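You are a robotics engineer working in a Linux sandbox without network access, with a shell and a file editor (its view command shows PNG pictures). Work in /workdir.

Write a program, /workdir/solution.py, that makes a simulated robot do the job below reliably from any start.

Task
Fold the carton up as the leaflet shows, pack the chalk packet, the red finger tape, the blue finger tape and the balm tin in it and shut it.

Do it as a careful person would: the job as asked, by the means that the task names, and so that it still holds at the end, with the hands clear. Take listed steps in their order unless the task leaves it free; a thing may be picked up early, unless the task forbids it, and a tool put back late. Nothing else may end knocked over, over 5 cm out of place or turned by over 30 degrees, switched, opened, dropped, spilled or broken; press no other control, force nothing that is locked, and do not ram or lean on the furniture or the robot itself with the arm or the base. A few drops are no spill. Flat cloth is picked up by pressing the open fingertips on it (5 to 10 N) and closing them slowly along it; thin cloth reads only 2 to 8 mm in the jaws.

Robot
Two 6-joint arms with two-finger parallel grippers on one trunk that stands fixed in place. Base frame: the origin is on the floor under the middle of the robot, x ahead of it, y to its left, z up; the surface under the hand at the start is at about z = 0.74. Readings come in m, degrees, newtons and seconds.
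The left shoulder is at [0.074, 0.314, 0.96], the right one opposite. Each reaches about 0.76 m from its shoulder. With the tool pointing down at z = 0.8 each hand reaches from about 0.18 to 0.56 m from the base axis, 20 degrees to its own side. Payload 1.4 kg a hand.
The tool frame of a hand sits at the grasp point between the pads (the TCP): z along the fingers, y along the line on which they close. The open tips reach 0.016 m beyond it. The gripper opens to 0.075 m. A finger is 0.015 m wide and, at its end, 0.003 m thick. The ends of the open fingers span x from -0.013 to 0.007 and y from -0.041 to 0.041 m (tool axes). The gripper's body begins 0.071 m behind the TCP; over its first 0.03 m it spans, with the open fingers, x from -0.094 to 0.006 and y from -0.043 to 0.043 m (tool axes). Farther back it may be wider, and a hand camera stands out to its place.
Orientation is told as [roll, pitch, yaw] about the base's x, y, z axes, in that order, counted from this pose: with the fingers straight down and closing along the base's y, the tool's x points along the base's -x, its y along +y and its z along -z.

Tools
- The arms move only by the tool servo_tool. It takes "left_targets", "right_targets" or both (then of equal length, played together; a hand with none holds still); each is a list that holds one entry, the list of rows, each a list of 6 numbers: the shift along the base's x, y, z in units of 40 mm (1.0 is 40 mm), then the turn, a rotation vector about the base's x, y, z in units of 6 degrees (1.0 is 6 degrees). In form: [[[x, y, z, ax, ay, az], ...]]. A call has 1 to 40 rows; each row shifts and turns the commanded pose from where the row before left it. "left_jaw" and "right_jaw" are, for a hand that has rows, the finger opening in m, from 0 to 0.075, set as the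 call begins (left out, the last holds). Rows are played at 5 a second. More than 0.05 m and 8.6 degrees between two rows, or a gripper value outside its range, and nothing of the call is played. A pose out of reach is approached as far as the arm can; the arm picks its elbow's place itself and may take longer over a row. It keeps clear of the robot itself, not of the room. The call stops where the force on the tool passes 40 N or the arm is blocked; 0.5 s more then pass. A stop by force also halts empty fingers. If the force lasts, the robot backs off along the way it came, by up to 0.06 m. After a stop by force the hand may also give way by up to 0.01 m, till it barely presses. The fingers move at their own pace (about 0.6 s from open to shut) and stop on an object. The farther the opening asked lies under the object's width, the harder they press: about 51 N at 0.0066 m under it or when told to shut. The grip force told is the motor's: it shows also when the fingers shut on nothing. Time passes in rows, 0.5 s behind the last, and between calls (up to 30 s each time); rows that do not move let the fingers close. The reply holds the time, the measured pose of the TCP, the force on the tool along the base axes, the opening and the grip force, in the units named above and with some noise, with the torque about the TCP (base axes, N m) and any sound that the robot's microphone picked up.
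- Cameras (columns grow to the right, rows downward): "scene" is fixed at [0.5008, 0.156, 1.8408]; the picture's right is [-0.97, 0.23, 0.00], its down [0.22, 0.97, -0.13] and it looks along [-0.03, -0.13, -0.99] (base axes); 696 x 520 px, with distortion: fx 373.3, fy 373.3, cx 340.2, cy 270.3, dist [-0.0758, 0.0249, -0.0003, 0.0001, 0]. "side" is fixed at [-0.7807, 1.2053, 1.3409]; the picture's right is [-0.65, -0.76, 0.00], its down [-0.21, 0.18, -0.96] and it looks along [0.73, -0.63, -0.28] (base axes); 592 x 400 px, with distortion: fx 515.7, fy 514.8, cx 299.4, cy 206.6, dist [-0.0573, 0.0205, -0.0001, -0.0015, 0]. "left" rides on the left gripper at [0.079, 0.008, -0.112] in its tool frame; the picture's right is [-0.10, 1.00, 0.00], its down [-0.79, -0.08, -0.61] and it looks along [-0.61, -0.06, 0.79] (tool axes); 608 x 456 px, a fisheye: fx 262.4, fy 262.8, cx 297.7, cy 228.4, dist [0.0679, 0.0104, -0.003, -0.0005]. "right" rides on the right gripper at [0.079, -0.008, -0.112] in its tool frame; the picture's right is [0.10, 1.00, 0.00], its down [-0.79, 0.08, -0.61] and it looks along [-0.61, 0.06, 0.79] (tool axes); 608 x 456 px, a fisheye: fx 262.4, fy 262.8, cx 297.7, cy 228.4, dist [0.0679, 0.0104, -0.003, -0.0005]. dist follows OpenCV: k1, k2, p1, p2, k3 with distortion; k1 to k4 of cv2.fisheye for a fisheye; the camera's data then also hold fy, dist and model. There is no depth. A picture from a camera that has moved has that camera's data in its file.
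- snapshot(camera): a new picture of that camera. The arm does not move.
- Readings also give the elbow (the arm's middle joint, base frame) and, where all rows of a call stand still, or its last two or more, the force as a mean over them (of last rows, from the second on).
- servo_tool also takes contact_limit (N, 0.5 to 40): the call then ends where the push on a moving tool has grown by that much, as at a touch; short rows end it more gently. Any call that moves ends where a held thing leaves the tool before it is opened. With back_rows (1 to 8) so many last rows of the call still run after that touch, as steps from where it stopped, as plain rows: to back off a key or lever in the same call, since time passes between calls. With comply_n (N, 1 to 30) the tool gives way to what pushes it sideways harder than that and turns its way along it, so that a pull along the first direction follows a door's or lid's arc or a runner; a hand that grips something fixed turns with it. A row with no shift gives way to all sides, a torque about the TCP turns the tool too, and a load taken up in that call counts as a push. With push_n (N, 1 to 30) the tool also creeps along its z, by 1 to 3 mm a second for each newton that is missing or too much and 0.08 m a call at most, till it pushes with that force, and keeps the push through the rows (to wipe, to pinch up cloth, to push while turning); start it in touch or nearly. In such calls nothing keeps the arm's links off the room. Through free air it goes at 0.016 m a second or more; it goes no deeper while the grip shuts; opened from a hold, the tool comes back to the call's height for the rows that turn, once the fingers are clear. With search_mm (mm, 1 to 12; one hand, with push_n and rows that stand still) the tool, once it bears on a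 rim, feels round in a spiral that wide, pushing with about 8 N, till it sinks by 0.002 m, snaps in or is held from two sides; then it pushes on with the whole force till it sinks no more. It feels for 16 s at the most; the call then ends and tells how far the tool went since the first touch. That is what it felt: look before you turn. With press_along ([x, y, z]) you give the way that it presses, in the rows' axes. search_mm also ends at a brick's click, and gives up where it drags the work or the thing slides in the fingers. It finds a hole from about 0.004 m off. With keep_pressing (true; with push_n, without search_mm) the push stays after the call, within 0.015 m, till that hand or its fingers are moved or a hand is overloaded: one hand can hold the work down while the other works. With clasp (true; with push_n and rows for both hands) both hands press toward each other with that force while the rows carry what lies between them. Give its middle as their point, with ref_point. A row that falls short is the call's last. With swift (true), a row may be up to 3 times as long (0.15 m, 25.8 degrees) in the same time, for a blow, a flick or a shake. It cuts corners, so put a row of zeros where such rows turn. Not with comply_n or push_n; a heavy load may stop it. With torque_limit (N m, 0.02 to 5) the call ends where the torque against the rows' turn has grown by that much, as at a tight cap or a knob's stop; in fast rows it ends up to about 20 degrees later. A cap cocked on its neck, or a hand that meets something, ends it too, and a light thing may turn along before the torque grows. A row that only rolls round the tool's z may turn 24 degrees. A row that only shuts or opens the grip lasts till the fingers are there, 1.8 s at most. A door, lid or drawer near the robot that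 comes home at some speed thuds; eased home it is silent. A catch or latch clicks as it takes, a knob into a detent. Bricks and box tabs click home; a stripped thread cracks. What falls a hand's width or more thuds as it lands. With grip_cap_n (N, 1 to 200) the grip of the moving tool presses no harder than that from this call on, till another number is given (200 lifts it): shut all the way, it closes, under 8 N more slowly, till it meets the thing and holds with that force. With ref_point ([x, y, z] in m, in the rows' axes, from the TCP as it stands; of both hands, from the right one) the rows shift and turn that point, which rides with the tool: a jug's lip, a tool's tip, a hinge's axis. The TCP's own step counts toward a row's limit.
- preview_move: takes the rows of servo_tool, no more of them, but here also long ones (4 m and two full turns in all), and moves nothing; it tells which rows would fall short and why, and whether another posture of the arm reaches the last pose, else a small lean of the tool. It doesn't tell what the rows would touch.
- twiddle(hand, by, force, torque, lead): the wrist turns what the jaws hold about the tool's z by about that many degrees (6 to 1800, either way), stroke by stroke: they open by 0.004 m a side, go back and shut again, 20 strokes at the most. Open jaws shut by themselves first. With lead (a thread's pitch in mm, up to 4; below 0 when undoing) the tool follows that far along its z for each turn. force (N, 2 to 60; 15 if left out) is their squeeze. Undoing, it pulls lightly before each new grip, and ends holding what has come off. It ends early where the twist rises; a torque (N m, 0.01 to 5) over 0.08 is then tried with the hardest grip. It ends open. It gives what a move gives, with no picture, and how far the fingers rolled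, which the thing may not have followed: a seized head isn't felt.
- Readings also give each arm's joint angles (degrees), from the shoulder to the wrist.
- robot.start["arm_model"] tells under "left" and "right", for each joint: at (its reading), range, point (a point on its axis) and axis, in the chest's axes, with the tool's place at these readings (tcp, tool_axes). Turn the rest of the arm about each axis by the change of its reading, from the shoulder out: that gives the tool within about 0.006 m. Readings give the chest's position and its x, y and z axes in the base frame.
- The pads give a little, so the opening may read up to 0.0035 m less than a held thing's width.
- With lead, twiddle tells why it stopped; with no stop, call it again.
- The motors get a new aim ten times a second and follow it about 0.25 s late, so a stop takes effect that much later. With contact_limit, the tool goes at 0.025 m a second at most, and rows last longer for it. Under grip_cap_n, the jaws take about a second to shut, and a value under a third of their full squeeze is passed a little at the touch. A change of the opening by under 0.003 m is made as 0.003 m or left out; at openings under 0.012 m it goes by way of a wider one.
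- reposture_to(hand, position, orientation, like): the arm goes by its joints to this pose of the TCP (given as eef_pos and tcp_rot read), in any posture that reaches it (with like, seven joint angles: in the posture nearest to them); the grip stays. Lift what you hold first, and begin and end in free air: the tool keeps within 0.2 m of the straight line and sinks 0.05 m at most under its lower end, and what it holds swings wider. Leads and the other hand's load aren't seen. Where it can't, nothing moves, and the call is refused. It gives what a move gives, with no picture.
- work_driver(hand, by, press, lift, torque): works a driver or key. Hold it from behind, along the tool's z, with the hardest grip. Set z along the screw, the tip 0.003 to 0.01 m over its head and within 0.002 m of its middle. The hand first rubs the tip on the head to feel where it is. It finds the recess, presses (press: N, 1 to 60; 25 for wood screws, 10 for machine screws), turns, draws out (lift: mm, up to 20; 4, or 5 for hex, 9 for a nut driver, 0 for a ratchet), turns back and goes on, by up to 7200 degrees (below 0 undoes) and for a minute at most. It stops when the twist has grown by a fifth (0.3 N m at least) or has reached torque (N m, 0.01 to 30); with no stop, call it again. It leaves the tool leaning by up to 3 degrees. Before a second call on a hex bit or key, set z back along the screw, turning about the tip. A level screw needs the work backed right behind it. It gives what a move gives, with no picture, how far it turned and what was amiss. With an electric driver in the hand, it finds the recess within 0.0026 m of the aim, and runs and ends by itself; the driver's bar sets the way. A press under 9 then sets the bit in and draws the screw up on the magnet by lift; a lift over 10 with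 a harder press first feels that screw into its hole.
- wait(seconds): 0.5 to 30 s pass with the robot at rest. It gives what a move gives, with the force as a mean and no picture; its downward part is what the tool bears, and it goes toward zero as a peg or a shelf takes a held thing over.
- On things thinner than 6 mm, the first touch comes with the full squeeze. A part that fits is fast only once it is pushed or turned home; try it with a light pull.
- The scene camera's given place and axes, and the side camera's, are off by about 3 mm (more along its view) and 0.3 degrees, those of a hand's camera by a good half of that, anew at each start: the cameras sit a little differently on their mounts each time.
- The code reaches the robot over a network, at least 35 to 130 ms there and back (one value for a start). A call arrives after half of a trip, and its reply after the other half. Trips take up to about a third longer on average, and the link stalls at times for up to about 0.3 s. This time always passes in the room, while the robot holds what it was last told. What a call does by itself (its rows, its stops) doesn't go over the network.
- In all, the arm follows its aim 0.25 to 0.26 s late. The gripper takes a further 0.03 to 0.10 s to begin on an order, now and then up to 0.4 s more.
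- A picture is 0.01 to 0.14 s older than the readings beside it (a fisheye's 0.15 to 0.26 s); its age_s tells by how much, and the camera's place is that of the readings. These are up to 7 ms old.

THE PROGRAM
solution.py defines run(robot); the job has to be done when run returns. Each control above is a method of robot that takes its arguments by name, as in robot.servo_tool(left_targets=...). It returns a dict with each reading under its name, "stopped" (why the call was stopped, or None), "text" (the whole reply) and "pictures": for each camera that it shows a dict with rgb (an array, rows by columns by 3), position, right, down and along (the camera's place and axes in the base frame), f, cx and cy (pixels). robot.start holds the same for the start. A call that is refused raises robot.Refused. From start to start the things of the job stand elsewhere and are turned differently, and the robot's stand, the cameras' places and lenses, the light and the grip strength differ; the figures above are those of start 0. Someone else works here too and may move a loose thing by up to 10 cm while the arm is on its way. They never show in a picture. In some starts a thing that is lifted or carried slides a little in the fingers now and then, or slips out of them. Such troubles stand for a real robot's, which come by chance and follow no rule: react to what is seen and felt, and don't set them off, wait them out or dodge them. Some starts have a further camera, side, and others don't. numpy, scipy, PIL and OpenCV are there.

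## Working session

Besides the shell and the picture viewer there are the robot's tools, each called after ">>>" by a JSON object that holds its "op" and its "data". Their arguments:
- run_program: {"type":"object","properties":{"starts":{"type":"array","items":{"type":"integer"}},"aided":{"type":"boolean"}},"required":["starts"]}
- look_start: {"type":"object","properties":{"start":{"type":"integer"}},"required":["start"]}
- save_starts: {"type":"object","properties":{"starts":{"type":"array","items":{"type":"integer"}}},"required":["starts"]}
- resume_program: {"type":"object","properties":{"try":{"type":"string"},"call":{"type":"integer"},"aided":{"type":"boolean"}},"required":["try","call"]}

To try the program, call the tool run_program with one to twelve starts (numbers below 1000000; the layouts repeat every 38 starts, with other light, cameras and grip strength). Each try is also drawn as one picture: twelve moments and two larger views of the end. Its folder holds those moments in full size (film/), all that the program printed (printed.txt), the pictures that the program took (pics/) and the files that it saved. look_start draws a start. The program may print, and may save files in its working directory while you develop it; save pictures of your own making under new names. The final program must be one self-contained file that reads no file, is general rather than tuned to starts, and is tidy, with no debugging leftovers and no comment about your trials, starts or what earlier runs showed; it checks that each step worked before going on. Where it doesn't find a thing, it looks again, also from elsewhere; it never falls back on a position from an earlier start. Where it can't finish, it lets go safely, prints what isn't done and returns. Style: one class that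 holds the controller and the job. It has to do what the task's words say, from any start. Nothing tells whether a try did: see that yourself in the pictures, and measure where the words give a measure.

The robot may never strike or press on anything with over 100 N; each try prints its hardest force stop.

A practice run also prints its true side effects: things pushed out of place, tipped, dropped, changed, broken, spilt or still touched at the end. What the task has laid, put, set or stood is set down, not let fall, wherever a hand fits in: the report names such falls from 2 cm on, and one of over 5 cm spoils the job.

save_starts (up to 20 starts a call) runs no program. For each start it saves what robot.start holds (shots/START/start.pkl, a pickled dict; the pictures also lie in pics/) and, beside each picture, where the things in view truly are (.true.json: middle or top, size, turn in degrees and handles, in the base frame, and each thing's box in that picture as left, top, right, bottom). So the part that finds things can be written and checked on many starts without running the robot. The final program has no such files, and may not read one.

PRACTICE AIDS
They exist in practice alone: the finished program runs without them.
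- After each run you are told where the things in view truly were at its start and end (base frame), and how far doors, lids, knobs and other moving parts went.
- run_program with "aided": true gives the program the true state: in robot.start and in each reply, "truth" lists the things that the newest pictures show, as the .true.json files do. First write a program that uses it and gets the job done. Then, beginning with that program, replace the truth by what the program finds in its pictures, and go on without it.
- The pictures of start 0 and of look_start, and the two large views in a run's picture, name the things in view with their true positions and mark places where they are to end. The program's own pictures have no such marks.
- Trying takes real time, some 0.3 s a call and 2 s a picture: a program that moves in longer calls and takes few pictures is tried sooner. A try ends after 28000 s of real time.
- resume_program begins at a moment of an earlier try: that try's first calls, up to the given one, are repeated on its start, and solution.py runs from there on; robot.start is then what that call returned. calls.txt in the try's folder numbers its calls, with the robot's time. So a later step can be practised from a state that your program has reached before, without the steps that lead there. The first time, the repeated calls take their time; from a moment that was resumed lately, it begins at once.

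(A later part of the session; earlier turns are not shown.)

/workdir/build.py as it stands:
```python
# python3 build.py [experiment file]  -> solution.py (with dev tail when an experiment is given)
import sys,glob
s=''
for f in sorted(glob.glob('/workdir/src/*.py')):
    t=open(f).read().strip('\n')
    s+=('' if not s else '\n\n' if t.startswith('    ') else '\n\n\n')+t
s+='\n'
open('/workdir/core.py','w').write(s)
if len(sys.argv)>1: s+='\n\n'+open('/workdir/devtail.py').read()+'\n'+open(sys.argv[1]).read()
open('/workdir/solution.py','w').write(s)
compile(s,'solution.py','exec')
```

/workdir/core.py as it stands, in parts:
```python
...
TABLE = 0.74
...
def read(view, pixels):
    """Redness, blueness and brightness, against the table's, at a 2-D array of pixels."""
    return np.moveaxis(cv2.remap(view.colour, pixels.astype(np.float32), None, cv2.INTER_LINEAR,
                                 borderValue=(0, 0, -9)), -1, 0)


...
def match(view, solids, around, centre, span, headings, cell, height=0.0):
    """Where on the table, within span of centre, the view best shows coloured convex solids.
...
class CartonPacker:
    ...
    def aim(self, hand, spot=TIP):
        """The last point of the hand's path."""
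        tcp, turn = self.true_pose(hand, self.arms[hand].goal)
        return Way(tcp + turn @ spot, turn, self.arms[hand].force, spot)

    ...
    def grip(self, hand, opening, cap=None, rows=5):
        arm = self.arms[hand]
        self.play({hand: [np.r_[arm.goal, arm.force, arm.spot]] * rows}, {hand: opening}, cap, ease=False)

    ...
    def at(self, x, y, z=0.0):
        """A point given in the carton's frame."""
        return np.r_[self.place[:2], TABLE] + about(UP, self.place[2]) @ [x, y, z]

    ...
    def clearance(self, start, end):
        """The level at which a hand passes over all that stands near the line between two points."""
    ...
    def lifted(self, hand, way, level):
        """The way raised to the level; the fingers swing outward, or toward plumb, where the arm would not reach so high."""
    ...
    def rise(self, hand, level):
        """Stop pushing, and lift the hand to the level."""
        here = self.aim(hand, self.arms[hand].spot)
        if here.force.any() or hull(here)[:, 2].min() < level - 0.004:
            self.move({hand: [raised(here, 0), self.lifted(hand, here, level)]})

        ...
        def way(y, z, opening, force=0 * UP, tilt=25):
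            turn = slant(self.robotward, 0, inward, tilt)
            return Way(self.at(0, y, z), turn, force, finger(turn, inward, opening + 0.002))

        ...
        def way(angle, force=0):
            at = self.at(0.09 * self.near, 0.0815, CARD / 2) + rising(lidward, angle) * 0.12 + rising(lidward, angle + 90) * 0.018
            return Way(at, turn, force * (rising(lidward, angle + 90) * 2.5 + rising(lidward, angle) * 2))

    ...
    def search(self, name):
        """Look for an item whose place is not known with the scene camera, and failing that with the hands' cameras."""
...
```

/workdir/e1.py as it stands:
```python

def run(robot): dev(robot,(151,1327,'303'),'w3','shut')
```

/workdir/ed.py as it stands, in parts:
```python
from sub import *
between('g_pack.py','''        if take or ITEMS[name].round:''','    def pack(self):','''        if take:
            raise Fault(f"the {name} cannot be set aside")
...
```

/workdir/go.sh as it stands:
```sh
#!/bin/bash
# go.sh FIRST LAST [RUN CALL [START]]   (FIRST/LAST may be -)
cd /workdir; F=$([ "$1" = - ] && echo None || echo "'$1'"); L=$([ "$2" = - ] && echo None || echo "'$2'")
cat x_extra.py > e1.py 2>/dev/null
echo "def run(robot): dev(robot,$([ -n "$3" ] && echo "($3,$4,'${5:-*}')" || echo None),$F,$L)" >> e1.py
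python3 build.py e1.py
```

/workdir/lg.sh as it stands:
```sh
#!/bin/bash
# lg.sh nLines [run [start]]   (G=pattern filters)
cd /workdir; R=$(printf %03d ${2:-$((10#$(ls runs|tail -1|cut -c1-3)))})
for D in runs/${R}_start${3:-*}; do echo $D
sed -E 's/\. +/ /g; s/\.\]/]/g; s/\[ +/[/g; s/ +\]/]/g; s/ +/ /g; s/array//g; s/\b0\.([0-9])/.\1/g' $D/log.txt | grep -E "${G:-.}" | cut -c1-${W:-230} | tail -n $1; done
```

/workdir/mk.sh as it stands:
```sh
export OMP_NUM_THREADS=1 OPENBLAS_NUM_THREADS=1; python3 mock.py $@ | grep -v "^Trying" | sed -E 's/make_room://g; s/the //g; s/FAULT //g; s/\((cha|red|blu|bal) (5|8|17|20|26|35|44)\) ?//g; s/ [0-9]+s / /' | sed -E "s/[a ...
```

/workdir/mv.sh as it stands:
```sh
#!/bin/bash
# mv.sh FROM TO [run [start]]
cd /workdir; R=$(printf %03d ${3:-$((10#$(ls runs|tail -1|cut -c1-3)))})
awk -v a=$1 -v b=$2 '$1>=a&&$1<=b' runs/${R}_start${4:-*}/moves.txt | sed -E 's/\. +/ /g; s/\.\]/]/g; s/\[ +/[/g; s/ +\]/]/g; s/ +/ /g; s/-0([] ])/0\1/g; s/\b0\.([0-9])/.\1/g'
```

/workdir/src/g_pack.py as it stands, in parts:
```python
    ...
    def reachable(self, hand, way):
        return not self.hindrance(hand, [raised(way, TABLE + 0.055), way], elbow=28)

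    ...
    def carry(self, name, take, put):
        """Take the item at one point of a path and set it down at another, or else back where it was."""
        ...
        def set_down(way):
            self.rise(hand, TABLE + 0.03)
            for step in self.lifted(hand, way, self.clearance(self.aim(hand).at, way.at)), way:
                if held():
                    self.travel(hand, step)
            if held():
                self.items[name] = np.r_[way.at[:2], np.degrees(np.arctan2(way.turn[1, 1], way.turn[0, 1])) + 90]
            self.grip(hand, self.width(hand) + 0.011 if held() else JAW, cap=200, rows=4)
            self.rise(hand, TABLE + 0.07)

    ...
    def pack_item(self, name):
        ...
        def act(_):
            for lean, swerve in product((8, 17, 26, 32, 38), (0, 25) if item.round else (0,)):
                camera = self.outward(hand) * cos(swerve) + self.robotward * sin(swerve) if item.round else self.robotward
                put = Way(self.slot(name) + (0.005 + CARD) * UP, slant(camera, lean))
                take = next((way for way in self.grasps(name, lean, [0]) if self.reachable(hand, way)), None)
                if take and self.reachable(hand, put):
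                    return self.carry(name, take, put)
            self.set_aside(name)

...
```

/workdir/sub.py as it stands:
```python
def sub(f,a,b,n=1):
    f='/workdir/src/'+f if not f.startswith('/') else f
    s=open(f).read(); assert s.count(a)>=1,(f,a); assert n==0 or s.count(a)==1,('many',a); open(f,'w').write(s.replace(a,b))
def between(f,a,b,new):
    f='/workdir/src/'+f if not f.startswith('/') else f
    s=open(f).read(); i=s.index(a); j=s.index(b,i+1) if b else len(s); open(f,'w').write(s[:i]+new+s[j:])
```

View /workdir/runs/153_start317/film.png

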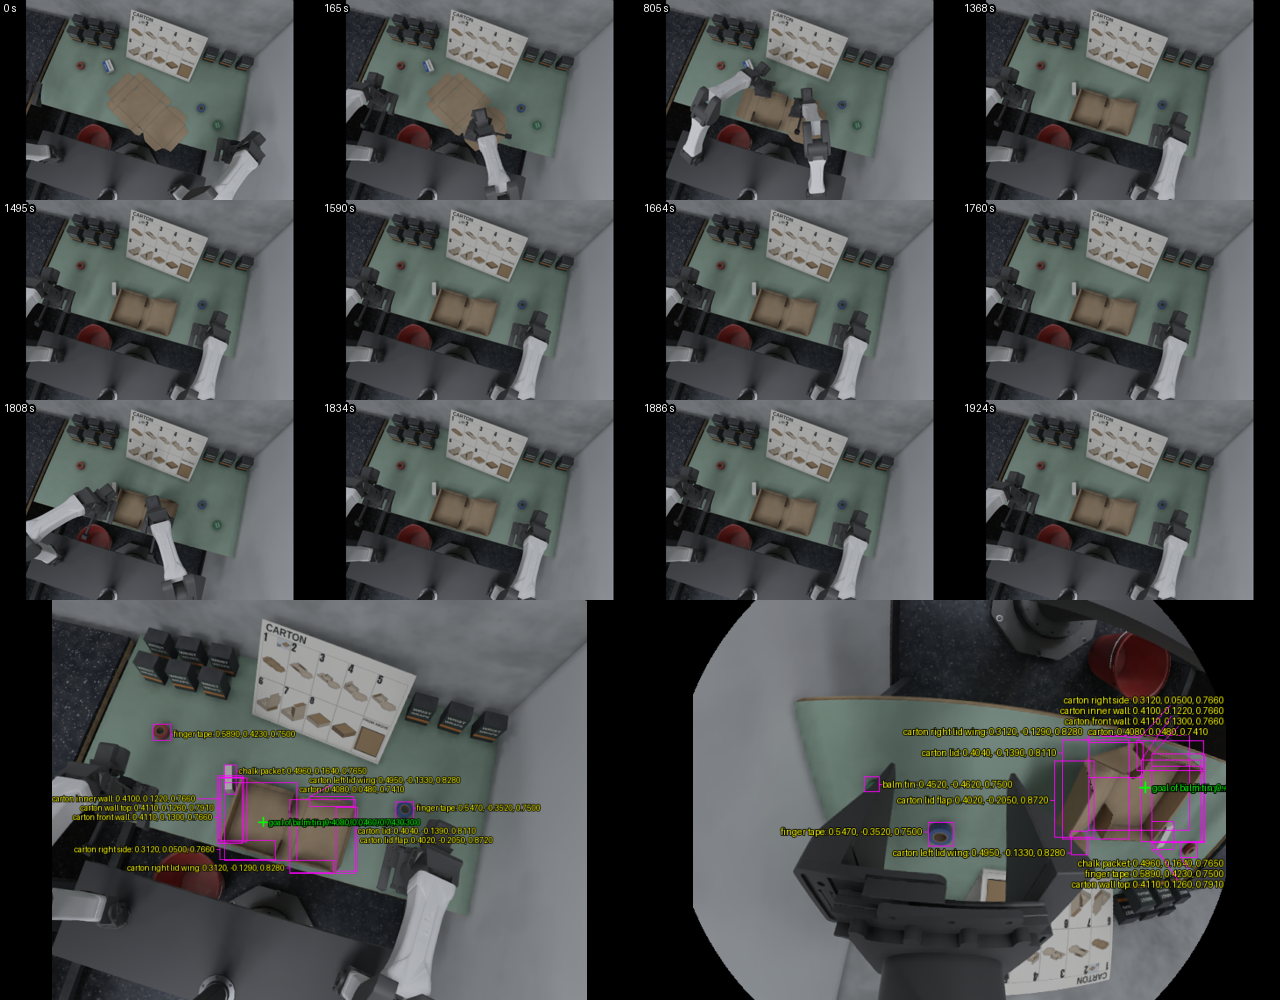

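```bash
cd /workdir && echo > x_extra.py; ./go.sh - - ; python3 - <<'E'
import cv2,glob,numpy as np,re
fs=sorted(glob.glob('/workdir/runs/153_start317/pics/*.png'),key=lambda f:int(re.search(r'/(\d+)_[a-z]+\.png',f)[1]))
n=[f.split('/')[-1] for f in fs]; i=[k for k,x in enumerate(n) if 1250<int(x.split('_')[0])<1400]; print([n[k] for k in i])
E
awk '$2>1270 && $2<1375' runs/153_start317/calls.txt | grep -v preview | tr '\n' ';' | cut -c1-1800
```

```text
['1267_right.png', '1306_right.png', '1319_left.png', '1324_left.png', '1348_left.png', '1353_left.png', '1362_scene.png', '1366_scene.png', '1370_left.png', '1374_left.png', '1379_left.png', '1385_scene.png', '1389_scene.png', '1393_left.png', '1397_left.png']
1229 1271.2 s servo_tool;1231 1273.2 s servo_tool;1233 1275.0 s servo_tool;1234 1290.5 s wait;1236 1297.0 s servo_tool;1238 1299.2 s servo_tool;1241 1301.9 s servo_tool;1243 1303.9 s servo_tool;1245 1305.9 s servo_tool;1246 1307.0 s wait;1247 1307.0 s snapshot;1249 1309.0 s servo_tool;1251 1311.2 s servo_tool;1253 1313.2 s servo_tool;1256 1317.1 s servo_tool;1258 1318.7 s servo_tool;1259 1319.7 s wait;1260 1319.8 s snapshot;1263 1323.3 s servo_tool;1264 1324.4 s wait;1265 1324.4 s snapshot;1269 1327.3 s servo_tool;1271 1329.3 s servo_tool;1273 1330.1 s servo_tool;1274 1334.1 s servo_tool;1276 1335.9 s servo_tool;1278 1338.0 s servo_tool;1280 1341.8 s servo_tool;1282 1343.6 s servo_tool;1283 1345.4 s servo_tool;1285 1346.2 s reposture_to;1287 1348.4 s servo_tool;1288 1349.4 s wait;1289 1349.6 s snapshot;1292 1353.1 s servo_tool;1293 1354.1 s wait;1294 1354.2 s snapshot;1296 1356.7 s servo_tool;1298 1358.7 s servo_tool;1300 1362.5 s servo_tool;1301 1363.6 s wait;1302 1363.6 s snapshot;1304 1366.5 s servo_tool;1305 1367.5 s wait;1306 1367.6 s snapshot;1308 1369.7 s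 servo_tool;1309 1370.7 s wait;1310 1370.8 s snapshot;1312 1373.4 s servo_tool;1313 1374.5 s wait;1314 1374.5 s snapshot;
```

```bash
cd /workdir && python3 - <<'E'
import cv2,numpy as np
im=[cv2.imread(f'runs/153_start317/pics/{n}_left.png') for n in (1319,1324,1348,1353)]
cv2.imwrite('v.png',np.vstack([np.hstack(im[:2]),np.hstack(im[2:])]))
E
grep -n -A12 "^ITEMS" src/a_shape.py | cut -c1-200; grep -n -B1 -A22 "^Item\|^def box\|^def disc\|^def match" src/a_shape.py | cut -c1-170 | head -90
```

```text
81:ITEMS = {
82-    "chalk packet": Item([("white", prism(strip(-0.025, 0.025, 0.0375), 0, 0.024)),
83-                          ("blue", prism(strip(-0.025, -0.008, 0.0375), 0.024, 0.024))],
84-                         0.024, 0.045, False, "left", (-0.041, -0.029)),
85-    "red finger tape": Item(ring("red"), 0.02, 0.024, True, "left", (0.043, -0.03)),
86-    "blue finger tape": Item(ring("blue"), 0.02, 0.024, True, "right", (-0.038, 0.033)),
87-    "balm tin": Item([("green", prism(disc(0.025), 0, 0.02))], 0.02, 0.025, True, "right", (0.038, 0.033))}
88-
89-
90-def hangs_on(part, other):
91-    return part == other or part is not None and hangs_on(PANELS[part].parent, other)
92-
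93-
70-
71:def disc(radius):
72-    return [(radius * cos(angle), radius * sin(angle)) for angle in range(0, 360, 20)]
73-
74-
75-def ring(colour):
76-    return [(colour, prism(disc(0.024), 0, 0.02)), ("ground", prism(disc(0.0135), 0.02, 0.02))]
77-
78-
79-# The things to pack; a slot is given in the base frame's axes, from the middle of the carton.
80:Item = namedtuple("Item", "solids height radius round hand slot")
81-ITEMS = {
82-    "chalk packet": Item([("white", prism(strip(-0.025, 0.025, 0.0375), 0, 0.024)),
83-                          ("blue", prism(strip(-0.025, -0.008, 0.0375), 0.024, 0.024))],
84-                         0.024, 0.045, False, "left", (-0.041, -0.029)),
85-    "red finger tape": Item(ring("red"), 0.02, 0.024, True, "left", (0.043, -0.03)),
86-    "blue finger tape": Item(ring("blue"), 0.02, 0.024, True, "right", (-0.038, 0.033)),
87-    "balm tin": Item([("green", prism(disc(0.025), 0, 0.02))], 0.02, 0.025, True, "right", (0.038, 0.033))}
88-
89-
90-def hangs_on(part, other):
91-    return part == other or part is not None and hangs_on(PANELS[part].parent, other)
92-
93-
94-CARRIES = np.array([[hangs_on(part, other) for other in PARTS] for part in PARTS])
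95-
96-
97-def panel_frames(place, folds):
98-    """The turns and shifts that take the panels from the flat blank to where they are."""
99-    turns, shifts = [about(UP, place[2])], [np.r_[place[:2], TABLE]]
100-    for part in PARTS[1:]:
101-        panel = PANELS[part]
102-        turn, shift = turns[PARTS.index(panel.parent)], shifts[PARTS.index(panel.parent)]
--
216-
217:def match(view, solids, around, centre, span, headings, cell, height=0.0):
218-    """Where on the table, within span of centre, the view best shows coloured convex solids.
219-
220-    The solids are (kind, corners), later ones hiding earlier ones, and stand on the kind `around`.
221-    Returns the score, from 0 to 1, and the place (x, y, heading).
222-    """
223-    level = TABLE + height
224-    middle = np.r_[centre[:2], level]
225-    shadows = []
226-    for heading in headings:
227-        corners = [np.r_[centre[:2], TABLE] + solid @ about(UP, heading).T - view.eye for _, solid in solids]
228-        shadows.append([(view.eye + part / np.maximum(part[:, 2:] / (level - view.eye[2]), 0.1) - middle)[:, :2] / cell
229-                        for part in corners])
230-    band = max(2, round(0.008 / cell))
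231-    half = np.ceil(np.abs(np.vstack(sum(shadows, []))).max(0).clip(0, 0.4 / cell)).astype(int) + band + 1
232-    room = np.ceil(np.ones(2) * span / cell).astype(int)
233-    grid = np.stack(np.meshgrid(*[np.arange(-n, n + 1) * cell for n in half + room], 0), -1)[:, :, 0]
234-    colour = read(view, project(view, middle + grid))
235-    kinds = list(dict.fromkeys([around] + [kind for kind, _ in solids]))
236-    maps = [likeness(colour, kind).astype(np.float32) for kind in kinds]
237-    best = 0, np.r_[centre[:2], headings[0]]
238-    for heading, shadow in zip(headings, shadows):
239-        labels = np.zeros(2 * half[::-1] + 1, np.uint8)
```

View /workdir/v.png

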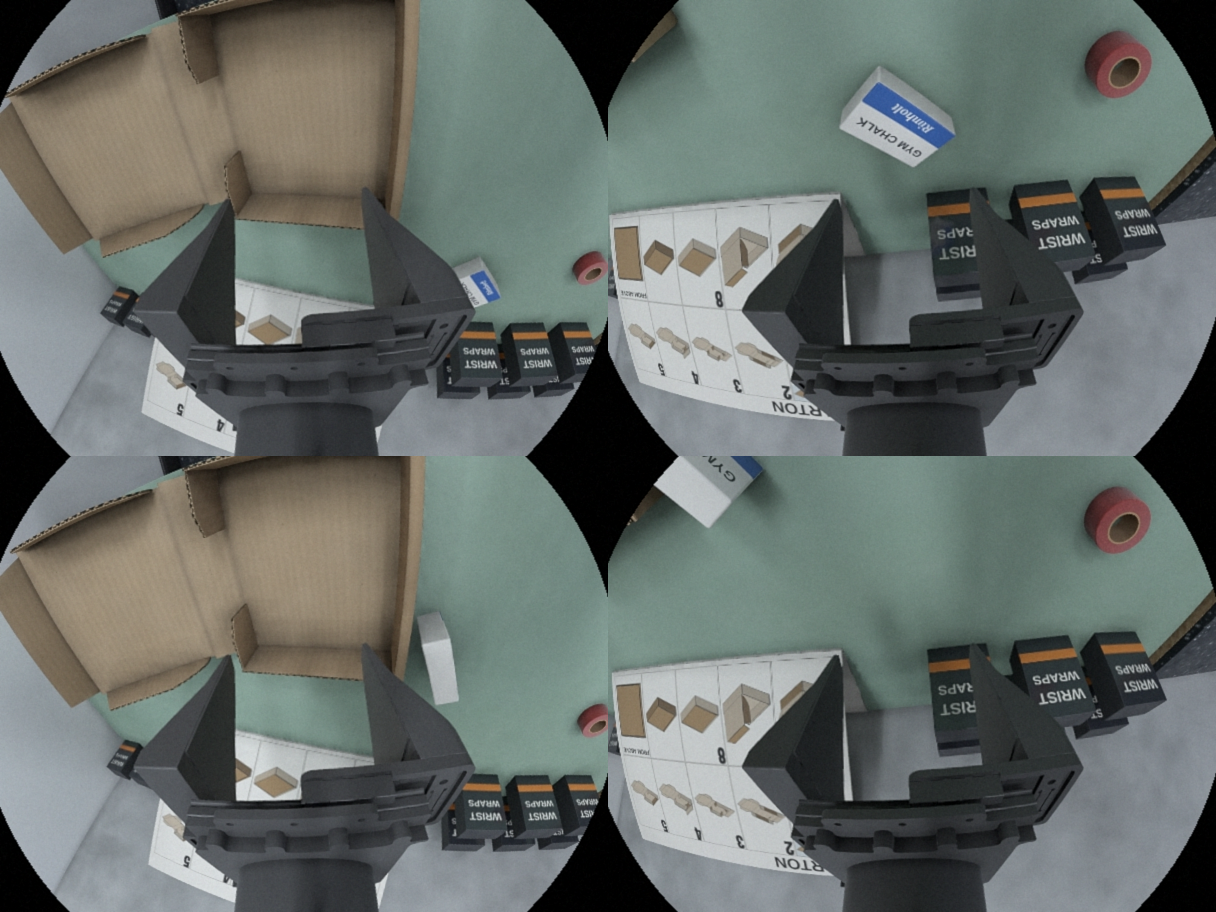

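>>> {"op": "run_program", "data": {"starts": [317], "aided": true}}

```text
start 317: the program ran to its end; ended at 1578 s after 1645 calls; force stops 0; side effects: none; picture: runs/154_start317/film.png
truly, at the start (base frame, m): carton middle [0.461, 0.008, 0.741], turned 152.0 degrees; chalk packet middle [0.629, 0.253, 0.752], turned -139.0 degrees; carton inside top [0.46, 0.006, 0.743], turned 152.0 degrees; finger tape middle [0.589, 0.423, 0.75], turned 62.0 degrees; finger tape middle [0.525, -0.35, 0.75], turned 165.0 degrees; balm tin middle [0.452, -0.462, 0.75], turned -152.0 degrees; carton lid flap middle [0.317, -0.26, 0.741], turned to 0.0 degrees (shut 90.0, open 0.0); carton lid middle [0.363, -0.175, 0.741], turned to -0.0 degrees (shut 90.0, open 0.0); carton left lid wing middle [0.459, -0.23, 0.741], turned to 0.0 degrees (shut 90.0, open 0.0); carton right lid wing middle [0.264, -0.125, 0.741], turned to 0.0 degrees (shut 90.0, open 0.0); carton right front ear middle [0.405, 0.16, 0.741], turned to -0.0 degrees (shut 90.0, open 0.0)
truly, at the end (base frame, m): carton middle [0.409, 0.067, 0.741], turned -179.0 degrees; chalk packet middle [0.364, 0.04, 0.755], turned -179.0 degrees; carton inside top [0.409, 0.065, 0.743], turned -179.0 degrees; finger tape middle [0.454, 0.037, 0.753], turned -42.0 degrees; finger tape middle [0.369, 0.104, 0.753], turned -102.0 degrees; balm tin middle [0.449, 0.102, 0.753], turned -66.0 degrees; carton right front ear middle [0.34, 0.144, 0.766], turned to 89.6 degrees (shut 90.0, open 0.0); carton wall top middle [0.408, 0.146, 0.79], turned to 92.3 degrees (shut 90.0, open 0.0); carton front wall middle [0.408, 0.149, 0.766], turned to 89.4 degrees (shut 90.0, open 0.0); carton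 inner wall middle [0.408, 0.142, 0.766], turned to 86.9 degrees (shut 90.0, open 0.0); carton lid flap middle [0.408, 0.137, 0.767], turned to 86.0 degrees (shut 90.0, open 0.0); carton left front ear middle [0.475, 0.147, 0.766], turned to 89.6 degrees (shut 90.0, open 0.0); carton right side middle [0.313, 0.065, 0.766], turned to 89.8 degrees (shut 90.0, open 0.0); carton right lid wing middle [0.317, 0.061, 0.77], turned to 90.4 degrees (shut 90.0, open 0.0); carton lid middle [0.409, 0.06, 0.789], turned to 93.7 degrees (shut 90.0, open 0.0); carton left lid wing middle [0.499, 0.065, 0.77], turned to 96.1 degrees (shut 90.0, open 0.0)
truly, parts that move: carton lid flap turns from 90 (shut) to 0 (open) degrees: 0 at the start, 0 to 112.2 on the way, 86 at the end; carton lid turns from 90 (shut) to 0 (open) degrees: -0 at the start, -1.4 to 94.9 on the way, 93.7 at the end; carton left lid wing turns from 90 (shut) to 0 (open) degrees: 0 at the start, 0 to 172 on the way, 96.1 at the end; carton right lid wing turns from 90 (shut) to 0 (open) degrees: 0 at the start, 0 to 172 on the way, 90.4 at the end; carton right front ear turns from 90 (shut) to 0 (open) degrees: -0 at the start, -72.8 to 165.1 on the way, 89.6 at the end; carton right side turns from 90 (shut) to 0 (open) degrees: 0 at the start, 0 to 159 on the way, 89.8 at the end; carton right back ear turns from 90 (shut) to 0 (open) degrees: 0 at the start, -72.8 to 163.4 on the way, 89.4 at the end; carton back wall turns from 90 (shut) to 0 (open) degrees: -0 at the start, -0.1 to 90.5 on the way, 87.5 at the end
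```

```bash
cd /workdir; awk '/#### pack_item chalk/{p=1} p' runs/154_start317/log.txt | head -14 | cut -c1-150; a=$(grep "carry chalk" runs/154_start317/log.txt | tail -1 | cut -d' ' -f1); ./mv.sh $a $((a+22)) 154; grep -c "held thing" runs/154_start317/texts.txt
# all carries of earlier dev runs: height of the tips at the grip, width and force
cat > gr.py <<'E'
import glob,re,sys
for d in sorted(glob.glob('runs/1[3-5]*_start*')):
    try: L=open(d+'/log.txt').read().splitlines(); M=open(d+'/moves.txt').read().splitlines()
    except FileNotFoundError: continue
    for l in L:
        m=re.match(r'(\d+) +> carry (\w+)',l)
        if not m: continue
        k=int(m[1]); rows=[x for x in M if k<int(x.split()[0])<k+26]
        out=[]
        for x in rows:
            z=float(re.findall(r'[-\d.]+',x.split('[')[1].split(']')[0])[2]); w,g=map(float,re.search(r' w ([\d.]+) g ([-\d.]+)',x).groups())
            if 35<w<58 and g>4: out.append((z,w,g))
        if out: print(d[5:],m[2],'z',out[0][0],'top',max(o[0] for o in out),'w',out[0][1],out[-1][1],'g',out[0][2],len(out))
        else: print(d[5:],m[2],'none')
E
python3 gr.py > gr.txt; wc -l gr.txt; grep chalk gr.txt | awk '{print $4}' | sort -n | uniq -c | tr '\n' ';'; echo; grep chalk gr.txt | awk '{print int($11)}' | sort -n | uniq -c | tr '\n' ';'; grep -h "held thing" runs/1[2-5]*/log.txt | wc -l
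```

```text
1210 #### pack_item chalk packet t=1270 real=1192
1223   le [0.415 0.06 ] 180.7 q=0.78 e=[-0.8 -2.5 -0.3]
1223    item chal 0.00 None 
1228    item chal 0.93 [  0.638   0.264 220.   ] e=[4. 2.] z=0.752 tilt=0
1230  > carry chalk packet
1256   le [0.416 0.061] 181.0 q=0.79 e=[ 0.2 -1.1 -0. ]
1256    item chal 0.86 [  0.371   0.031 180.   ] e=[ 1. -3.] z=0.755 tilt=0
1256 #### pack_item red finger tape t=1316 real=1229
1261   le [0.416 0.061] 180.9 q=0.78 e=[ 0.6 -1.2 -0.1]
1261    item red  0.00 None 
1266    item red  0.90 [0.593 0.435 0.   ] e=[-0.  3.] z=0.75 tilt=0
1268  > carry red finger tape
1294   le [0.417 0.062] 181.1 q=0.78 e=[ 0.9 -0.4  0.1]
1294    item red  0.96 [0.463 0.029 0.   ] e=[ 3. -1.] z=0.753 tilt=0
1232 l [-229 -200 57] err [3.2 -1.5 6.8] dr [0 0 -1] F [1 0 -1] w 74.5 g .0
1234 l [-227 -201 13] err [1.5 -.6 7.4] dr [0 0 0] F [1 0 -1] w 74.5 g .0
1236 l [-225 -201 6] err [-.8 -.5 .4] dr [0 0 0] F [0 0 -3] w 74.5 g .0
1237 l [-226 -199 6] err [1 -2.4 .3] dr [0 0 0] F [0 0 -4] w 49.0 g 12.4
1239 l [-223 -200 23] err [-2.6 -1.6 -6.7] dr [0 1 0] F [1 0 -1] w 49.0 g 11.9
1241 l [-222 -200 72] err [-3.3 -1 -7.7] dr [0 1 0] F [0 0 0] w 49.0 g 11.7
1243 l [42 29 79] err [-1.3 .3 -1] dr [0 0 0] F [0 0 1] w 49.0 g 11.1
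1244 l [42 28 78] err [-1.5 .8 -1.2] dr [0 0 0] F [0 0 1] w 49.0 g 11.7
1246 l [45 26 12] err [-3.9 2.5 4.2] dr [0 0 0] F [1 0 -2] w 49.0 g 11.4
1247 l [44 27 8] err [-3.5 2.1 -.2] dr [0 0 0] F [0 0 -1] w 59.8 g .0
1249 l [42 28 70] err [-1.1 .7 -.4] dr [0 0 0] F [0 0 0] w 59.8 g .0
1252 l [43 28 80] err [-1.5 1.1 .3] dr [0 0 0] F [0 0 0] w 59.8 g .2
0
274 gr.txt
      3 ;      3 1.0;      5 2.0;     10 3.0;      9 4.0;      8 5.0;     13 6.0;      9 7.0;      4 8.0;      1 9.0;      2 10.0;      2 12.0;
      3 0;      3 5;     12 6;     13 7;     12 8;      2 9;      7 10;      7 11;     10 12;86
```

```bash
cd /workdir && cat > solution.py <<'E'
import cv2
def run(robot):
    print(robot.start["text"][:700])
    for c in "left","scene":
        r=robot.snapshot(camera=c)
        cv2.imwrite(f"mine_{c}.png",r["pictures"][c]["rgb"][...,::-1])
        print([t for t in r.get("truth",[]) if "chalk" in t["name"]])
E
```

```text
(no output)
```

>>> {"op": "resume_program", "data": {"try": "runs/153_start317", "call": 1278, "aided": true}}

```text
start 317: the program ran to its end; ended at 1338 s after 2 calls; force stops 0; side effects: kit chalk is still touched; picture: runs/155_start317/film.png
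truly, at the start (base frame, m): carton middle [0.461, 0.008, 0.741], turned 152.0 degrees; chalk packet middle [0.629, 0.253, 0.752], turned -139.0 degrees; carton inside top [0.46, 0.006, 0.743], turned 152.0 degrees; finger tape middle [0.589, 0.423, 0.75], turned 62.0 degrees; finger tape middle [0.525, -0.35, 0.75], turned 165.0 degrees; balm tin middle [0.452, -0.462, 0.75], turned -152.0 degrees; carton lid flap middle [0.317, -0.26, 0.741], turned to 0.0 degrees (shut 90.0, open 0.0); carton lid middle [0.363, -0.175, 0.741], turned to -0.0 degrees (shut 90.0, open 0.0); carton left lid wing middle [0.459, -0.23, 0.741], turned to 0.0 degrees (shut 90.0, open 0.0); carton right lid wing middle [0.264, -0.125, 0.741], turned to 0.0 degrees (shut 90.0, open 0.0); carton right front ear middle [0.405, 0.16, 0.741], turned to -0.0 degrees (shut 90.0, open 0.0)
truly, at the end (base frame, m): carton middle [0.409, 0.048, 0.741], turned 178.0 degrees; chalk packet middle [0.625, 0.255, 0.819], turned -140.0 degrees; carton inside top [0.409, 0.046, 0.743], turned 178.0 degrees; finger tape middle [0.589, 0.423, 0.75], turned 62.0 degrees; finger tape middle [0.547, -0.352, 0.75], turned 166.0 degrees; balm tin middle [0.452, -0.462, 0.75], turned -152.0 degrees; wrist wrap pack middle [0.77, 0.3, 0.79], turned -90.0 degrees; carton lid flap middle [0.402, -0.205, 0.872], turned to 50.0 degrees (shut 90.0, open 0.0); carton left front ear middle [0.478, 0.125, 0.766], turned to 89.6 degrees (shut 90.0, open 0.0); wrist wrap pack middle [0.77, 0.405, 0.79], turned -88.0 degrees; carton right lid wing middle [0.312, -0.128, 0.828], turned to 90.3 degrees (shut 90.0, open 0.0); carton left side middle [0.505, 0.045, 0.766], turned to 90.4 degrees (shut 90.0, open 0.0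); wrist wrap pack middle [0.855, 0.3, 0.79], turned -89.0 degrees; carton wall top middle [0.411, 0.126, 0.791], turned to 89.6 degrees (shut 90.0, open 0.0); carton front wall middle [0.411, 0.13, 0.766], turned to 89.4 degrees (shut 90.0, open 0.0); carton inner wall middle [0.411, 0.123, 0.766], turned to 89.6 degrees (shut 90.0, open 0.0)
truly, parts that move: carton lid flap turns from 90 (shut) to 0 (open) degrees: 0 at the start, 0 to 105.4 on the way, 50 at the end; carton lid turns from 90 (shut) to 0 (open) degrees: -0 at the start, -1.1 to 9.1 on the way, 0.3 at the end; carton left lid wing turns from 90 (shut) to 0 (open) degrees: 0 at the start, 0 to 172 on the way, 92.5 at the end; carton right lid wing turns from 90 (shut) to 0 (open) degrees: 0 at the start, 0 to 172 on the way, 90.3 at the end; carton right front ear turns from 90 (shut) to 0 (open) degrees: -0 at the start, -71.7 to 165.7 on the way, 89.6 at the end; carton right side turns from 90 (shut) to 0 (open) degrees: 0 at the start, 0 to 158.7 on the way, 89.8 at the end; carton right back ear turns from 90 (shut) to 0 (open) degrees: 0 at the start, -71.6 to 163.3 on the way, 85.2 at the end; carton back wall turns from 90 (shut) to 0 (open) degrees: -0 at the start, -0.1 to 89.6 on the way, 34.2 at the end
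time: 1338.0
left_eef_pos: [0.6193, 0.2491, 0.8227]
left_tcp_rot: [6.4, -30.6, 33.3]
left_wrist_force: [-1.5, 1.5, -2.6]
left_torque: [-0.03, -0.05, 0.02]
left_width: 0.0493
left_gripper_force: 6.2
left_joint angles: [9.8, 66.8, 0.0, 38.4, 55.9, 115.3, 40.6]
left_elbow: [0.319, 0.255, 1.0641]
right_eef_pos: [0.2852, -0.3529, 0.8943]
right_tcp_rot: [-0.3, 0.0, -1.5]
right_wrist_force: [0.9, 0.6, 1.2]
right_torque: [0.05, 0.03, -0.05]
right_width: 0.0749
right_gripper_force: 0.1
right_joint angles: [-11.2, 3.9, 0.0, 120.4, 55.6, 90.3, -9.7]
right_elbow: [0.0968, -0.307, 1.2231]
left joints allow a turn about the tool's z of: [20.0, -70.0]
chest position: [0.0001, 0.0002, 0.9601]
chest axes: [[
[{'name': 'chalk packet', 'centre': [0.624, 0.255, 0.817], 'size': [0.075, 0.05, 0.024], 'yaw': -140.0, 'tilt': 1, 'foot_top_z': [0.804, 0.83]}]
[{'name': 'chalk packet', 'centre': [0.624, 0.255, 0.818], 'size': [0.075, 0.05, 0.024], 'yaw': -140.0, 'tilt': 1, 'foot_top_z': [0.806, 0.831]}]
```

```bash
cd /workdir && python3 build.py && python3 - <<'E'
import cv2,numpy as np
a=cv2.imread('runs/155_start317/mine_left.png'); cv2.imwrite('v.png',a)
E
awk '$1=="chalk"||1{k=$2; if($11!="") {s[k]=s[k]" "int($11)}} END{for(k in s) print k, s[k]}' gr.txt | cut -c1-220; grep -h "held thing" runs/1[2-5]*/log.txt | sed -E 's/^[0-9]+ //; s/row [0-9]+/row/' | cut -c1-150 | sort | uniq -c
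```

```text
balm  11 7 9 11 5 10 6 11 8 10 11 8 12 6 6 6 12 6 9 6 12 6 11 6 12 12 12 12 6 11 11 11 6 6 11 7 12 6 12 7 12 7 5 7 8 11 8 7 6 8 9 7 11 5 12 12 7 11 13 7 7 8 12 5 6 11 12 6
red  12 11 6 11 11 12 8 10 11 10 10 8 12 9 12 11 10 11 7 8 10 11 9 12 11 12 12 9 8 12 12 7 11 12 11 11 11 5 12 12 12 12 12 12 12 10 10 6 10 6 12 11 10 13 13 10 8 11 12 11 10 10
chalk  11 6 6 12 7 12 6 8 10 8 9 8 6 8 7 6 11 12 10 7 12 8 10 7 7 6 11 8 5 5 5 8 6 10 10 12 7 11 10 11 7 8 12 7 11 12 6 6 7 9 12 8 7 6 8 8 12 11 8 10 6 6 7 7 7 12
blue  12 10 7 7 10 7 11 10 10 10 12 10 12 12 11 11 12 9 11 10 8 7 7 8 7 10 12 12 10 11 11 11 8 10 11 11 11 10 10 6 12 12 6 11 12 12 12 12 8 10 12 8 9 12 12 7 12 12 11 12 12 9 12 12 8 10
     83 !! STOP stopped in row (left hand): the held thing left the tool; the commanded pose is now the measured one
      3 !! STOP stopped in row (right hand): the held thing left the tool; the commanded pose is now the measured one
```

View /workdir/v.png

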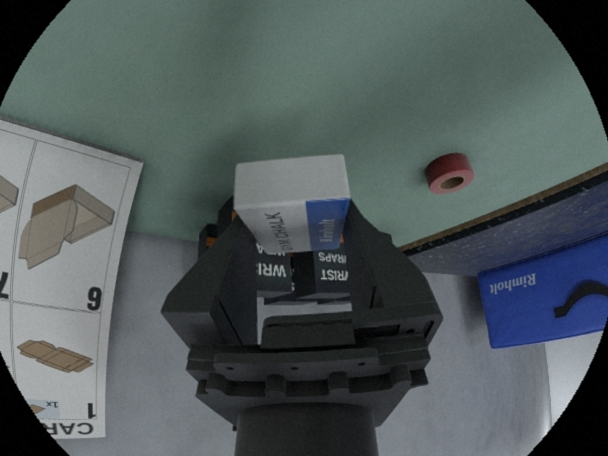

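```bash
cd /workdir; for d in runs/1[0-5]*_start*; do awk -v d=$d '/> carry/{c=$1;n=$4} /held thing/&&c&&$1-c<22{print d,n,c,$1,$6,$7}' $d/log.txt 2>/dev/null; done; a=$(grep "carry red" runs/147_start188/log.txt | head -1 | cut -d' ' -f1); ./mv.sh $a $((a+20)) 147 188; G='item red|SOUND' ./lg.sh 8 147 188
cat > solution.py <<'E'
def run(robot):
    for cap in 14,18,22:
        r=robot.servo_tool(left_targets=[[[0]*6]*8],left_jaw=0.0,grip_cap_n=cap)
        print(cap,r["left_width"],r["left_gripper_force"],[l for l in r["text"].splitlines() if "heard" in l])
E
```

```text
runs/137_start119 blue 1354 1365 row 6
runs/144_start167 red 1272 1283 row 10
runs/147_start184 blue 1259 1268 row 10
runs/147_start188 red 1390 1397 row 6
291 l [271 178 53] err [.7 1 3.2] dr [0 -1 0] F [-1 0 0] w 75.1 g .1
293 l [271 177 7] err [1.1 .8 1.1] dr [0 -1 0] F [-1 0 1] w 75.1 g .1
294 l [271 177 3] err [1.6 .6 -3.2] dr [0 -1 0] F [-1 0 2] w 46.4 g 6.3
296 l [266 181 21] err [-4.5 .1 -9.4] dr [0 1 0] F [0 0 3] w 46.2 g 6.0
298 l [266 180 39] err [-4.8 -.5 -10.5] dr [0 1 0] F [0 0 3] w 46.2 g 5.5
300 l [289 214 39] err [-3.1 .7 -10.5] dr [0 1 0] F [-1 0 4] w 46.2 g 6.3
301 l [289 214 39] err [-2.9 .8 -10.6] dr [0 0 0] F [-1 0 4] w 46.2 g 5.7
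303 l [293 213 6] err [.9 2.2 1.2] dr [0 0 0] F [0 0 0] w 46.2 g 6.1
304 l [293 212 6] err [1.6 2.3 .8] dr [0 -1 0] F [0 0 0] w 57.2 g .1
306 l [288 216 61] err [-4.5 1.6 -8.9] dr [0 1 0] F [0 0 3] w 57.2 g .1
309 r [-12 -56 96] err [1.3 1.8 3] dr [1 0 -1] F [0 0 -1] w 74.5 g .0
runs/147_start188
287 item red .88 [.543 .321 0] 
1010 SOUND heard: click, click
1370 #### pack_item red finger tape t=1568 real=1533
1375 item red .00 None 
1384 item red .87 [.534 .362 0] 
1412 item red .00 None 
1421 item red .88 [.535 .364 0] 
1452 item red .95 [.466 -.093 0] 
```

>>> {"op": "resume_program", "data": {"try": "runs/153_start317", "call": 1278, "aided": true}}

```text
start 317: the program ran to its end; ended at 1344 s after 3 calls; force stops 0; side effects: kit chalk is still touched; picture: runs/156_start317/film.png
truly, at the start (base frame, m): carton middle [0.461, 0.008, 0.741], turned 152.0 degrees; chalk packet middle [0.629, 0.253, 0.752], turned -139.0 degrees; carton inside top [0.46, 0.006, 0.743], turned 152.0 degrees; finger tape middle [0.589, 0.423, 0.75], turned 62.0 degrees; finger tape middle [0.525, -0.35, 0.75], turned 165.0 degrees; balm tin middle [0.452, -0.462, 0.75], turned -152.0 degrees; carton lid flap middle [0.317, -0.26, 0.741], turned to 0.0 degrees (shut 90.0, open 0.0); carton lid middle [0.363, -0.175, 0.741], turned to -0.0 degrees (shut 90.0, open 0.0); carton left lid wing middle [0.459, -0.23, 0.741], turned to 0.0 degrees (shut 90.0, open 0.0); carton right lid wing middle [0.264, -0.125, 0.741], turned to 0.0 degrees (shut 90.0, open 0.0); carton right front ear middle [0.405, 0.16, 0.741], turned to -0.0 degrees (shut 90.0, open 0.0)
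truly, at the end (base frame, m): carton middle [0.409, 0.048, 0.741], turned 178.0 degrees; chalk packet middle [0.625, 0.255, 0.822], turned -140.0 degrees; carton inside top [0.409, 0.046, 0.743], turned 178.0 degrees; finger tape middle [0.589, 0.423, 0.75], turned 62.0 degrees; finger tape middle [0.547, -0.352, 0.75], turned 166.0 degrees; wrist wrap pack middle [0.77, 0.3, 0.79], turned -90.0 degrees; carton lid flap middle [0.402, -0.205, 0.872], turned to 50.0 degrees (shut 90.0, open 0.0); wrist wrap pack middle [0.77, 0.405, 0.79], turned -88.0 degrees; carton right lid wing middle [0.312, -0.128, 0.828], turned to 90.3 degrees (shut 90.0, open 0.0); carton left side middle [0.505, 0.045, 0.766], turned to 90.4 degrees (shut 90.0, open 0.0); wrist wrap pack middle [0.855, 0.3, 0.79], turned -89.0 degrees; carton wall top middle [0.411, 0.126, 0.791], turned to 89.6 degrees (shut 90.0, open 0.0); carton front wall middle [0.411, 0.13, 0.766], turned to 89.4 degrees (shut 90.0, open 0.0); carton inner wall middle [0.411, 0.123, 0.766], turned to 89.6 degrees (shut 90.0, open 0.0); carton lid middle [0.404, -0.138, 0.811], turned to -1.4 degrees (shut 90.0, open 0.0); wrist wrap pack middle [0.855, 0.405, 0.79], turned -87.0 degrees
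truly, parts that move: carton lid flap turns from 90 (shut) to 0 (open) degrees: 0 at the start, 0 to 50 on the way, 50 at the end; carton lid turns from 90 (shut) to 0 (open) degrees: -0 at the start, -1.4 to -0 on the way, -1.4 at the end; carton left lid wing turns from 90 (shut) to 0 (open) degrees: 0 at the start, 0 to 0 on the way, 0 at the end; carton right lid wing turns from 90 (shut) to 0 (open) degrees: 0 at the start, 0 to 90.3 on the way, 90.3 at the end; carton right front ear turns from 90 (shut) to 0 (open) degrees: -0 at the start, -0 to -0 on the way, -0 at the end; carton left side turns from 90 (shut) to 0 (open) degrees: 90.4 at the start, 90.4 to 90.4 on the way, 90.4 at the end; carton wall top turns from 90 (shut) to 0 (open) degrees: 89.6 at the start, 89.6 to 89.6 on the way, 89.6 at the end; carton front wall turns from 90 (shut) to 0 (open) degrees: 89.4 at the start, 89.4 to 89.4 on the way, 89.4 at the end
14 0.049 13.3 []
18 0.0486 14.9 []
22 0.0486 20.2 []
```

```bash
cd /workdir; python3 - <<'E'
from sub import *
sub('g_pack.py','''            self.rise(hand, TABLE + 0.03)
            for step in self.lifted(hand, way, self.clearance(self.aim(hand).at, way.at)), way:
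''','''            self.rise(hand, TABLE + 0.03)
            level = self.clearance(self.aim(hand).at, way.at) + 0.025 * (way.at[2] > TABLE + 0.0055 and way is put)
            for step in self.lifted(hand, way, level), way:
''')
E
sed -n '/def carry/,/cannot be set down/p' src/g_pack.py; grep -n "self.carry(" src/*.py
```

```text
    def carry(self, name, take, put):
        """Take the item at one point of a path and set it down at another, or else back where it was."""
        hand = ITEMS[name].hand

        def held():
            return 0.04 < self.width(hand) < 0.058

        def set_down(way):
            self.rise(hand, TABLE + 0.03)
            level = self.clearance(self.aim(hand).at, way.at) + 0.025 * (way.at[2] > TABLE + 0.0055 and way is put)
            for step in self.lifted(hand, way, level), way:
                if held():
                    self.travel(hand, step)
            if held():
                self.items[name] = np.r_[way.at[:2], np.degrees(np.arctan2(way.turn[1, 1], way.turn[0, 1])) + 90]
            self.grip(hand, self.width(hand) + 0.011 if held() else JAW, cap=200, rows=4)
            self.rise(hand, TABLE + 0.07)

        self.travel(hand, take, JAW)
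        if self.place_of(hand)[2] > take.at[2] + 0.005:       # an outstretched arm sticks on its way down
            self.move({hand: take._replace(force=-3 * UP)})
            if self.place_of(hand)[2] > take.at[2] + 0.009:
                raise Fault(f"a finger has come down on the {name}")
        self.grip(hand, 0, cap=9, rows=7)
        for way in put, put, take, take:
            try:
                return set_down(way)
            except Fault as fault:
                print("Trying again:", fault)
                for each in self.lost:
                    self.take_over(each)
        raise Fault(f"the {name} cannot be set down")
src/g_pack.py:149:                    return self.carry(name, take, put)
src/g_pack.py:220:                    return self.carry(name, take, put)
```

```bash
cd /workdir && python3 - <<'E'
from sub import *
sub('g_pack.py','''    def carry(self, name, take, put):
        """Take the item at one point of a path and set it down at another, or else back where it was."""
''','''    def carry(self, name, take, put, headroom=0):
        """Take the item at one point of a path and set it down at another, or else back where it was.

        The headroom keeps an item that hangs low in the fingers from grazing what it is carried over.
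        """
''')
sub('g_pack.py','''        def set_down(way):
            self.rise(hand, TABLE + 0.03)
            level = self.clearance(self.aim(hand).at, way.at) + 0.025 * (way.at[2] > TABLE + 0.0055 and way is put)
            for step in self.lifted(hand, way, level), way:
''','''        def set_down(way, extra):
            self.rise(hand, TABLE + 0.03)
            for step in self.lifted(hand, way, self.clearance(self.aim(hand).at, way.at) + extra), way:
''')
sub('g_pack.py','''        self.grip(hand, 0, cap=9, rows=7)
        for way in put, put, take, take:
            try:
                return set_down(way)
''','''        self.grip(hand, 0, cap=14, rows=7)
        for way, extra in (put, headroom), (put, 0), (take, 0), (take, 0):
            try:
                return set_down(way, extra)
''')
sub('g_pack.py','''                if take and self.reachable(hand, put):
                    return self.carry(name, take, put)''','''                if take and self.reachable(hand, put):
                    return self.carry(name, take, put, 0.025)''')
E
python3 build.py; grep -n "carry" mock.py | cut -c1-220; (timeout 560 ./mk.sh 1 3 4 8 13 17 20 26 30 > mk1.txt 2>&1 &  timeout 560 ./mk.sh 2 5 9 11 14 19 22 33 37 > mk2.txt 2>&1; wait); cat mk1.txt mk2.txt
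```

```text
9:        s.w={h:JAW for h in HANDS}; s.n=n; s.out=[]; s.rowsn=0; s.stage=''; s.carrying=None; s.seenw=set(); s.ready=False
40:            if h+'_jaw' in extras: s.w[h]=max(extras[h+'_jaw'],.048 if s.carrying else 0)
51:                    if name!=s.carrying and name not in s.inbox and any(np.linalg.norm(q[:2]-p[:2])<ITEMS[name].radius+.004 and q[2]<TABLE+.028 for q in H): s.warn('hit '+name[:4],h[0])
75:        if x and not(isinstance(x,OutOfReach) and traceback.extract_tb(x.__traceback__)[0].name=='act_or_slide'): s.warn('FAULT',x,[f.name for f in traceback.extract_tb(x.__traceback__)][2:5]); s.carrying=None
77:    def carry(s,name,take,put):
78:        s.carrying=name; s.out.append(f"({name[:3]} {np.degrees(np.arccos(-take.turn[2,2])):.0f})"); super().carry(name,take,put); s.carrying=None
80:    def draw_near(s,name): s.carrying=name; s.out.append("(turn)"); super().draw_near(name); s.carrying=None
1: TypeError('Mock.carry() takes 4 positional arguments but 5 were given')[('pack_item', 1832), ('persist', 479), ('act', 1829)]
3: [sides 0.414] TypeError('Mock.carry() takes 4 positional arguments but 5 were given')[('pack_item', 1832), ('persist', 479), ('act', 1829)]
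4: TypeError('Mock.carry() takes 4 positional arguments but 5 were given')[('pack_item', 1832), ('persist', 479), ('act', 1829)]
8: TypeError('Mock.carry() takes 4 positional arguments but 5 were given')[('pack_item', 1832), ('persist', 479), ('act', 1829)]
13: [sides 0.414] TypeError('Mock.carry() takes 4 positional arguments but 5 were given')[('pack_item', 1832), ('persist', 479), ('act', 1829)]
17: get_bearings:chest l [0.27 0.02 0.96] TypeError('Mock.carry() takes 4 positional arguments but 5 were given')[('pack_item', 1832), ('persist', 479), ('act', 1829)]
20: get_bearings:chest l [0.23 0.48 1.02] TypeError('Mock.carry() takes 4 positional arguments but 5 were given')[('pack_item', 1832), ('persist', 479), ('act', 1829)]
26: (cha 51) TypeError('Mock.carry() takes 4 positional arguments but 5 were given')[('pack_item', 1832), ('persist', 479), ('act', 1829)]
30: TypeError('Mock.carry() takes 4 positional arguments but 5 were given')[('pack_item', 1832), ('persist', 479), ('act', 1829)]
2: TypeError('Mock.carry() takes 4 positional arguments but 5 were given')[('pack_item', 1832), ('persist', 479), ('act', 1829)]
5: [sides 0.414] TypeError('Mock.carry() takes 4 positional arguments but 5 were given')[('pack_item', 1832), ('persist', 479), ('act', 1829)]
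9: TypeError('Mock.carry() takes 4 positional arguments but 5 were given')[('pack_item', 1832), ('persist', 479), ('act', 1829)]
11: [sides 0.464] [e_lid 0.459] TypeError('Mock.carry() takes 4 positional arguments but 5 were given')[('pack_item', 1832), ('persist', 479), ('act', 1829)]
14: [sides 0.414] TypeError('Mock.carry() takes 4 positional arguments but 5 were given')[('pack_item', 1832), ('persist', 479), ('act', 1829)]
19: [sides 0.460] [e_lid 0.457] (turn) pack:room l [0.76 0.41 0.82] pack:table -0.007 TypeError('Mock.carry() takes 4 positional arguments but 5 were given')[('pack_item', 1832), ('persist', 479), ('act', 1829)]
22: TypeError('Mock.carry() takes 4 positional arguments but 5 were given')[('pack_item', 1832), ('persist', 479), ('act', 1829)]
33: [sides 0.419] TypeError('Mock.carry() takes 4 positional arguments but 5 were given')[('pack_item', 1832), ('persist', 479), ('act', 1829)]
37: [sides 0.459] [e_lid 0.443] [e_lid 0.455] TypeError('Mock.carry() takes 4 positional arguments but 5 were given')[('pack_item', 1832), ('persist', 479), ('act', 1829)]
```

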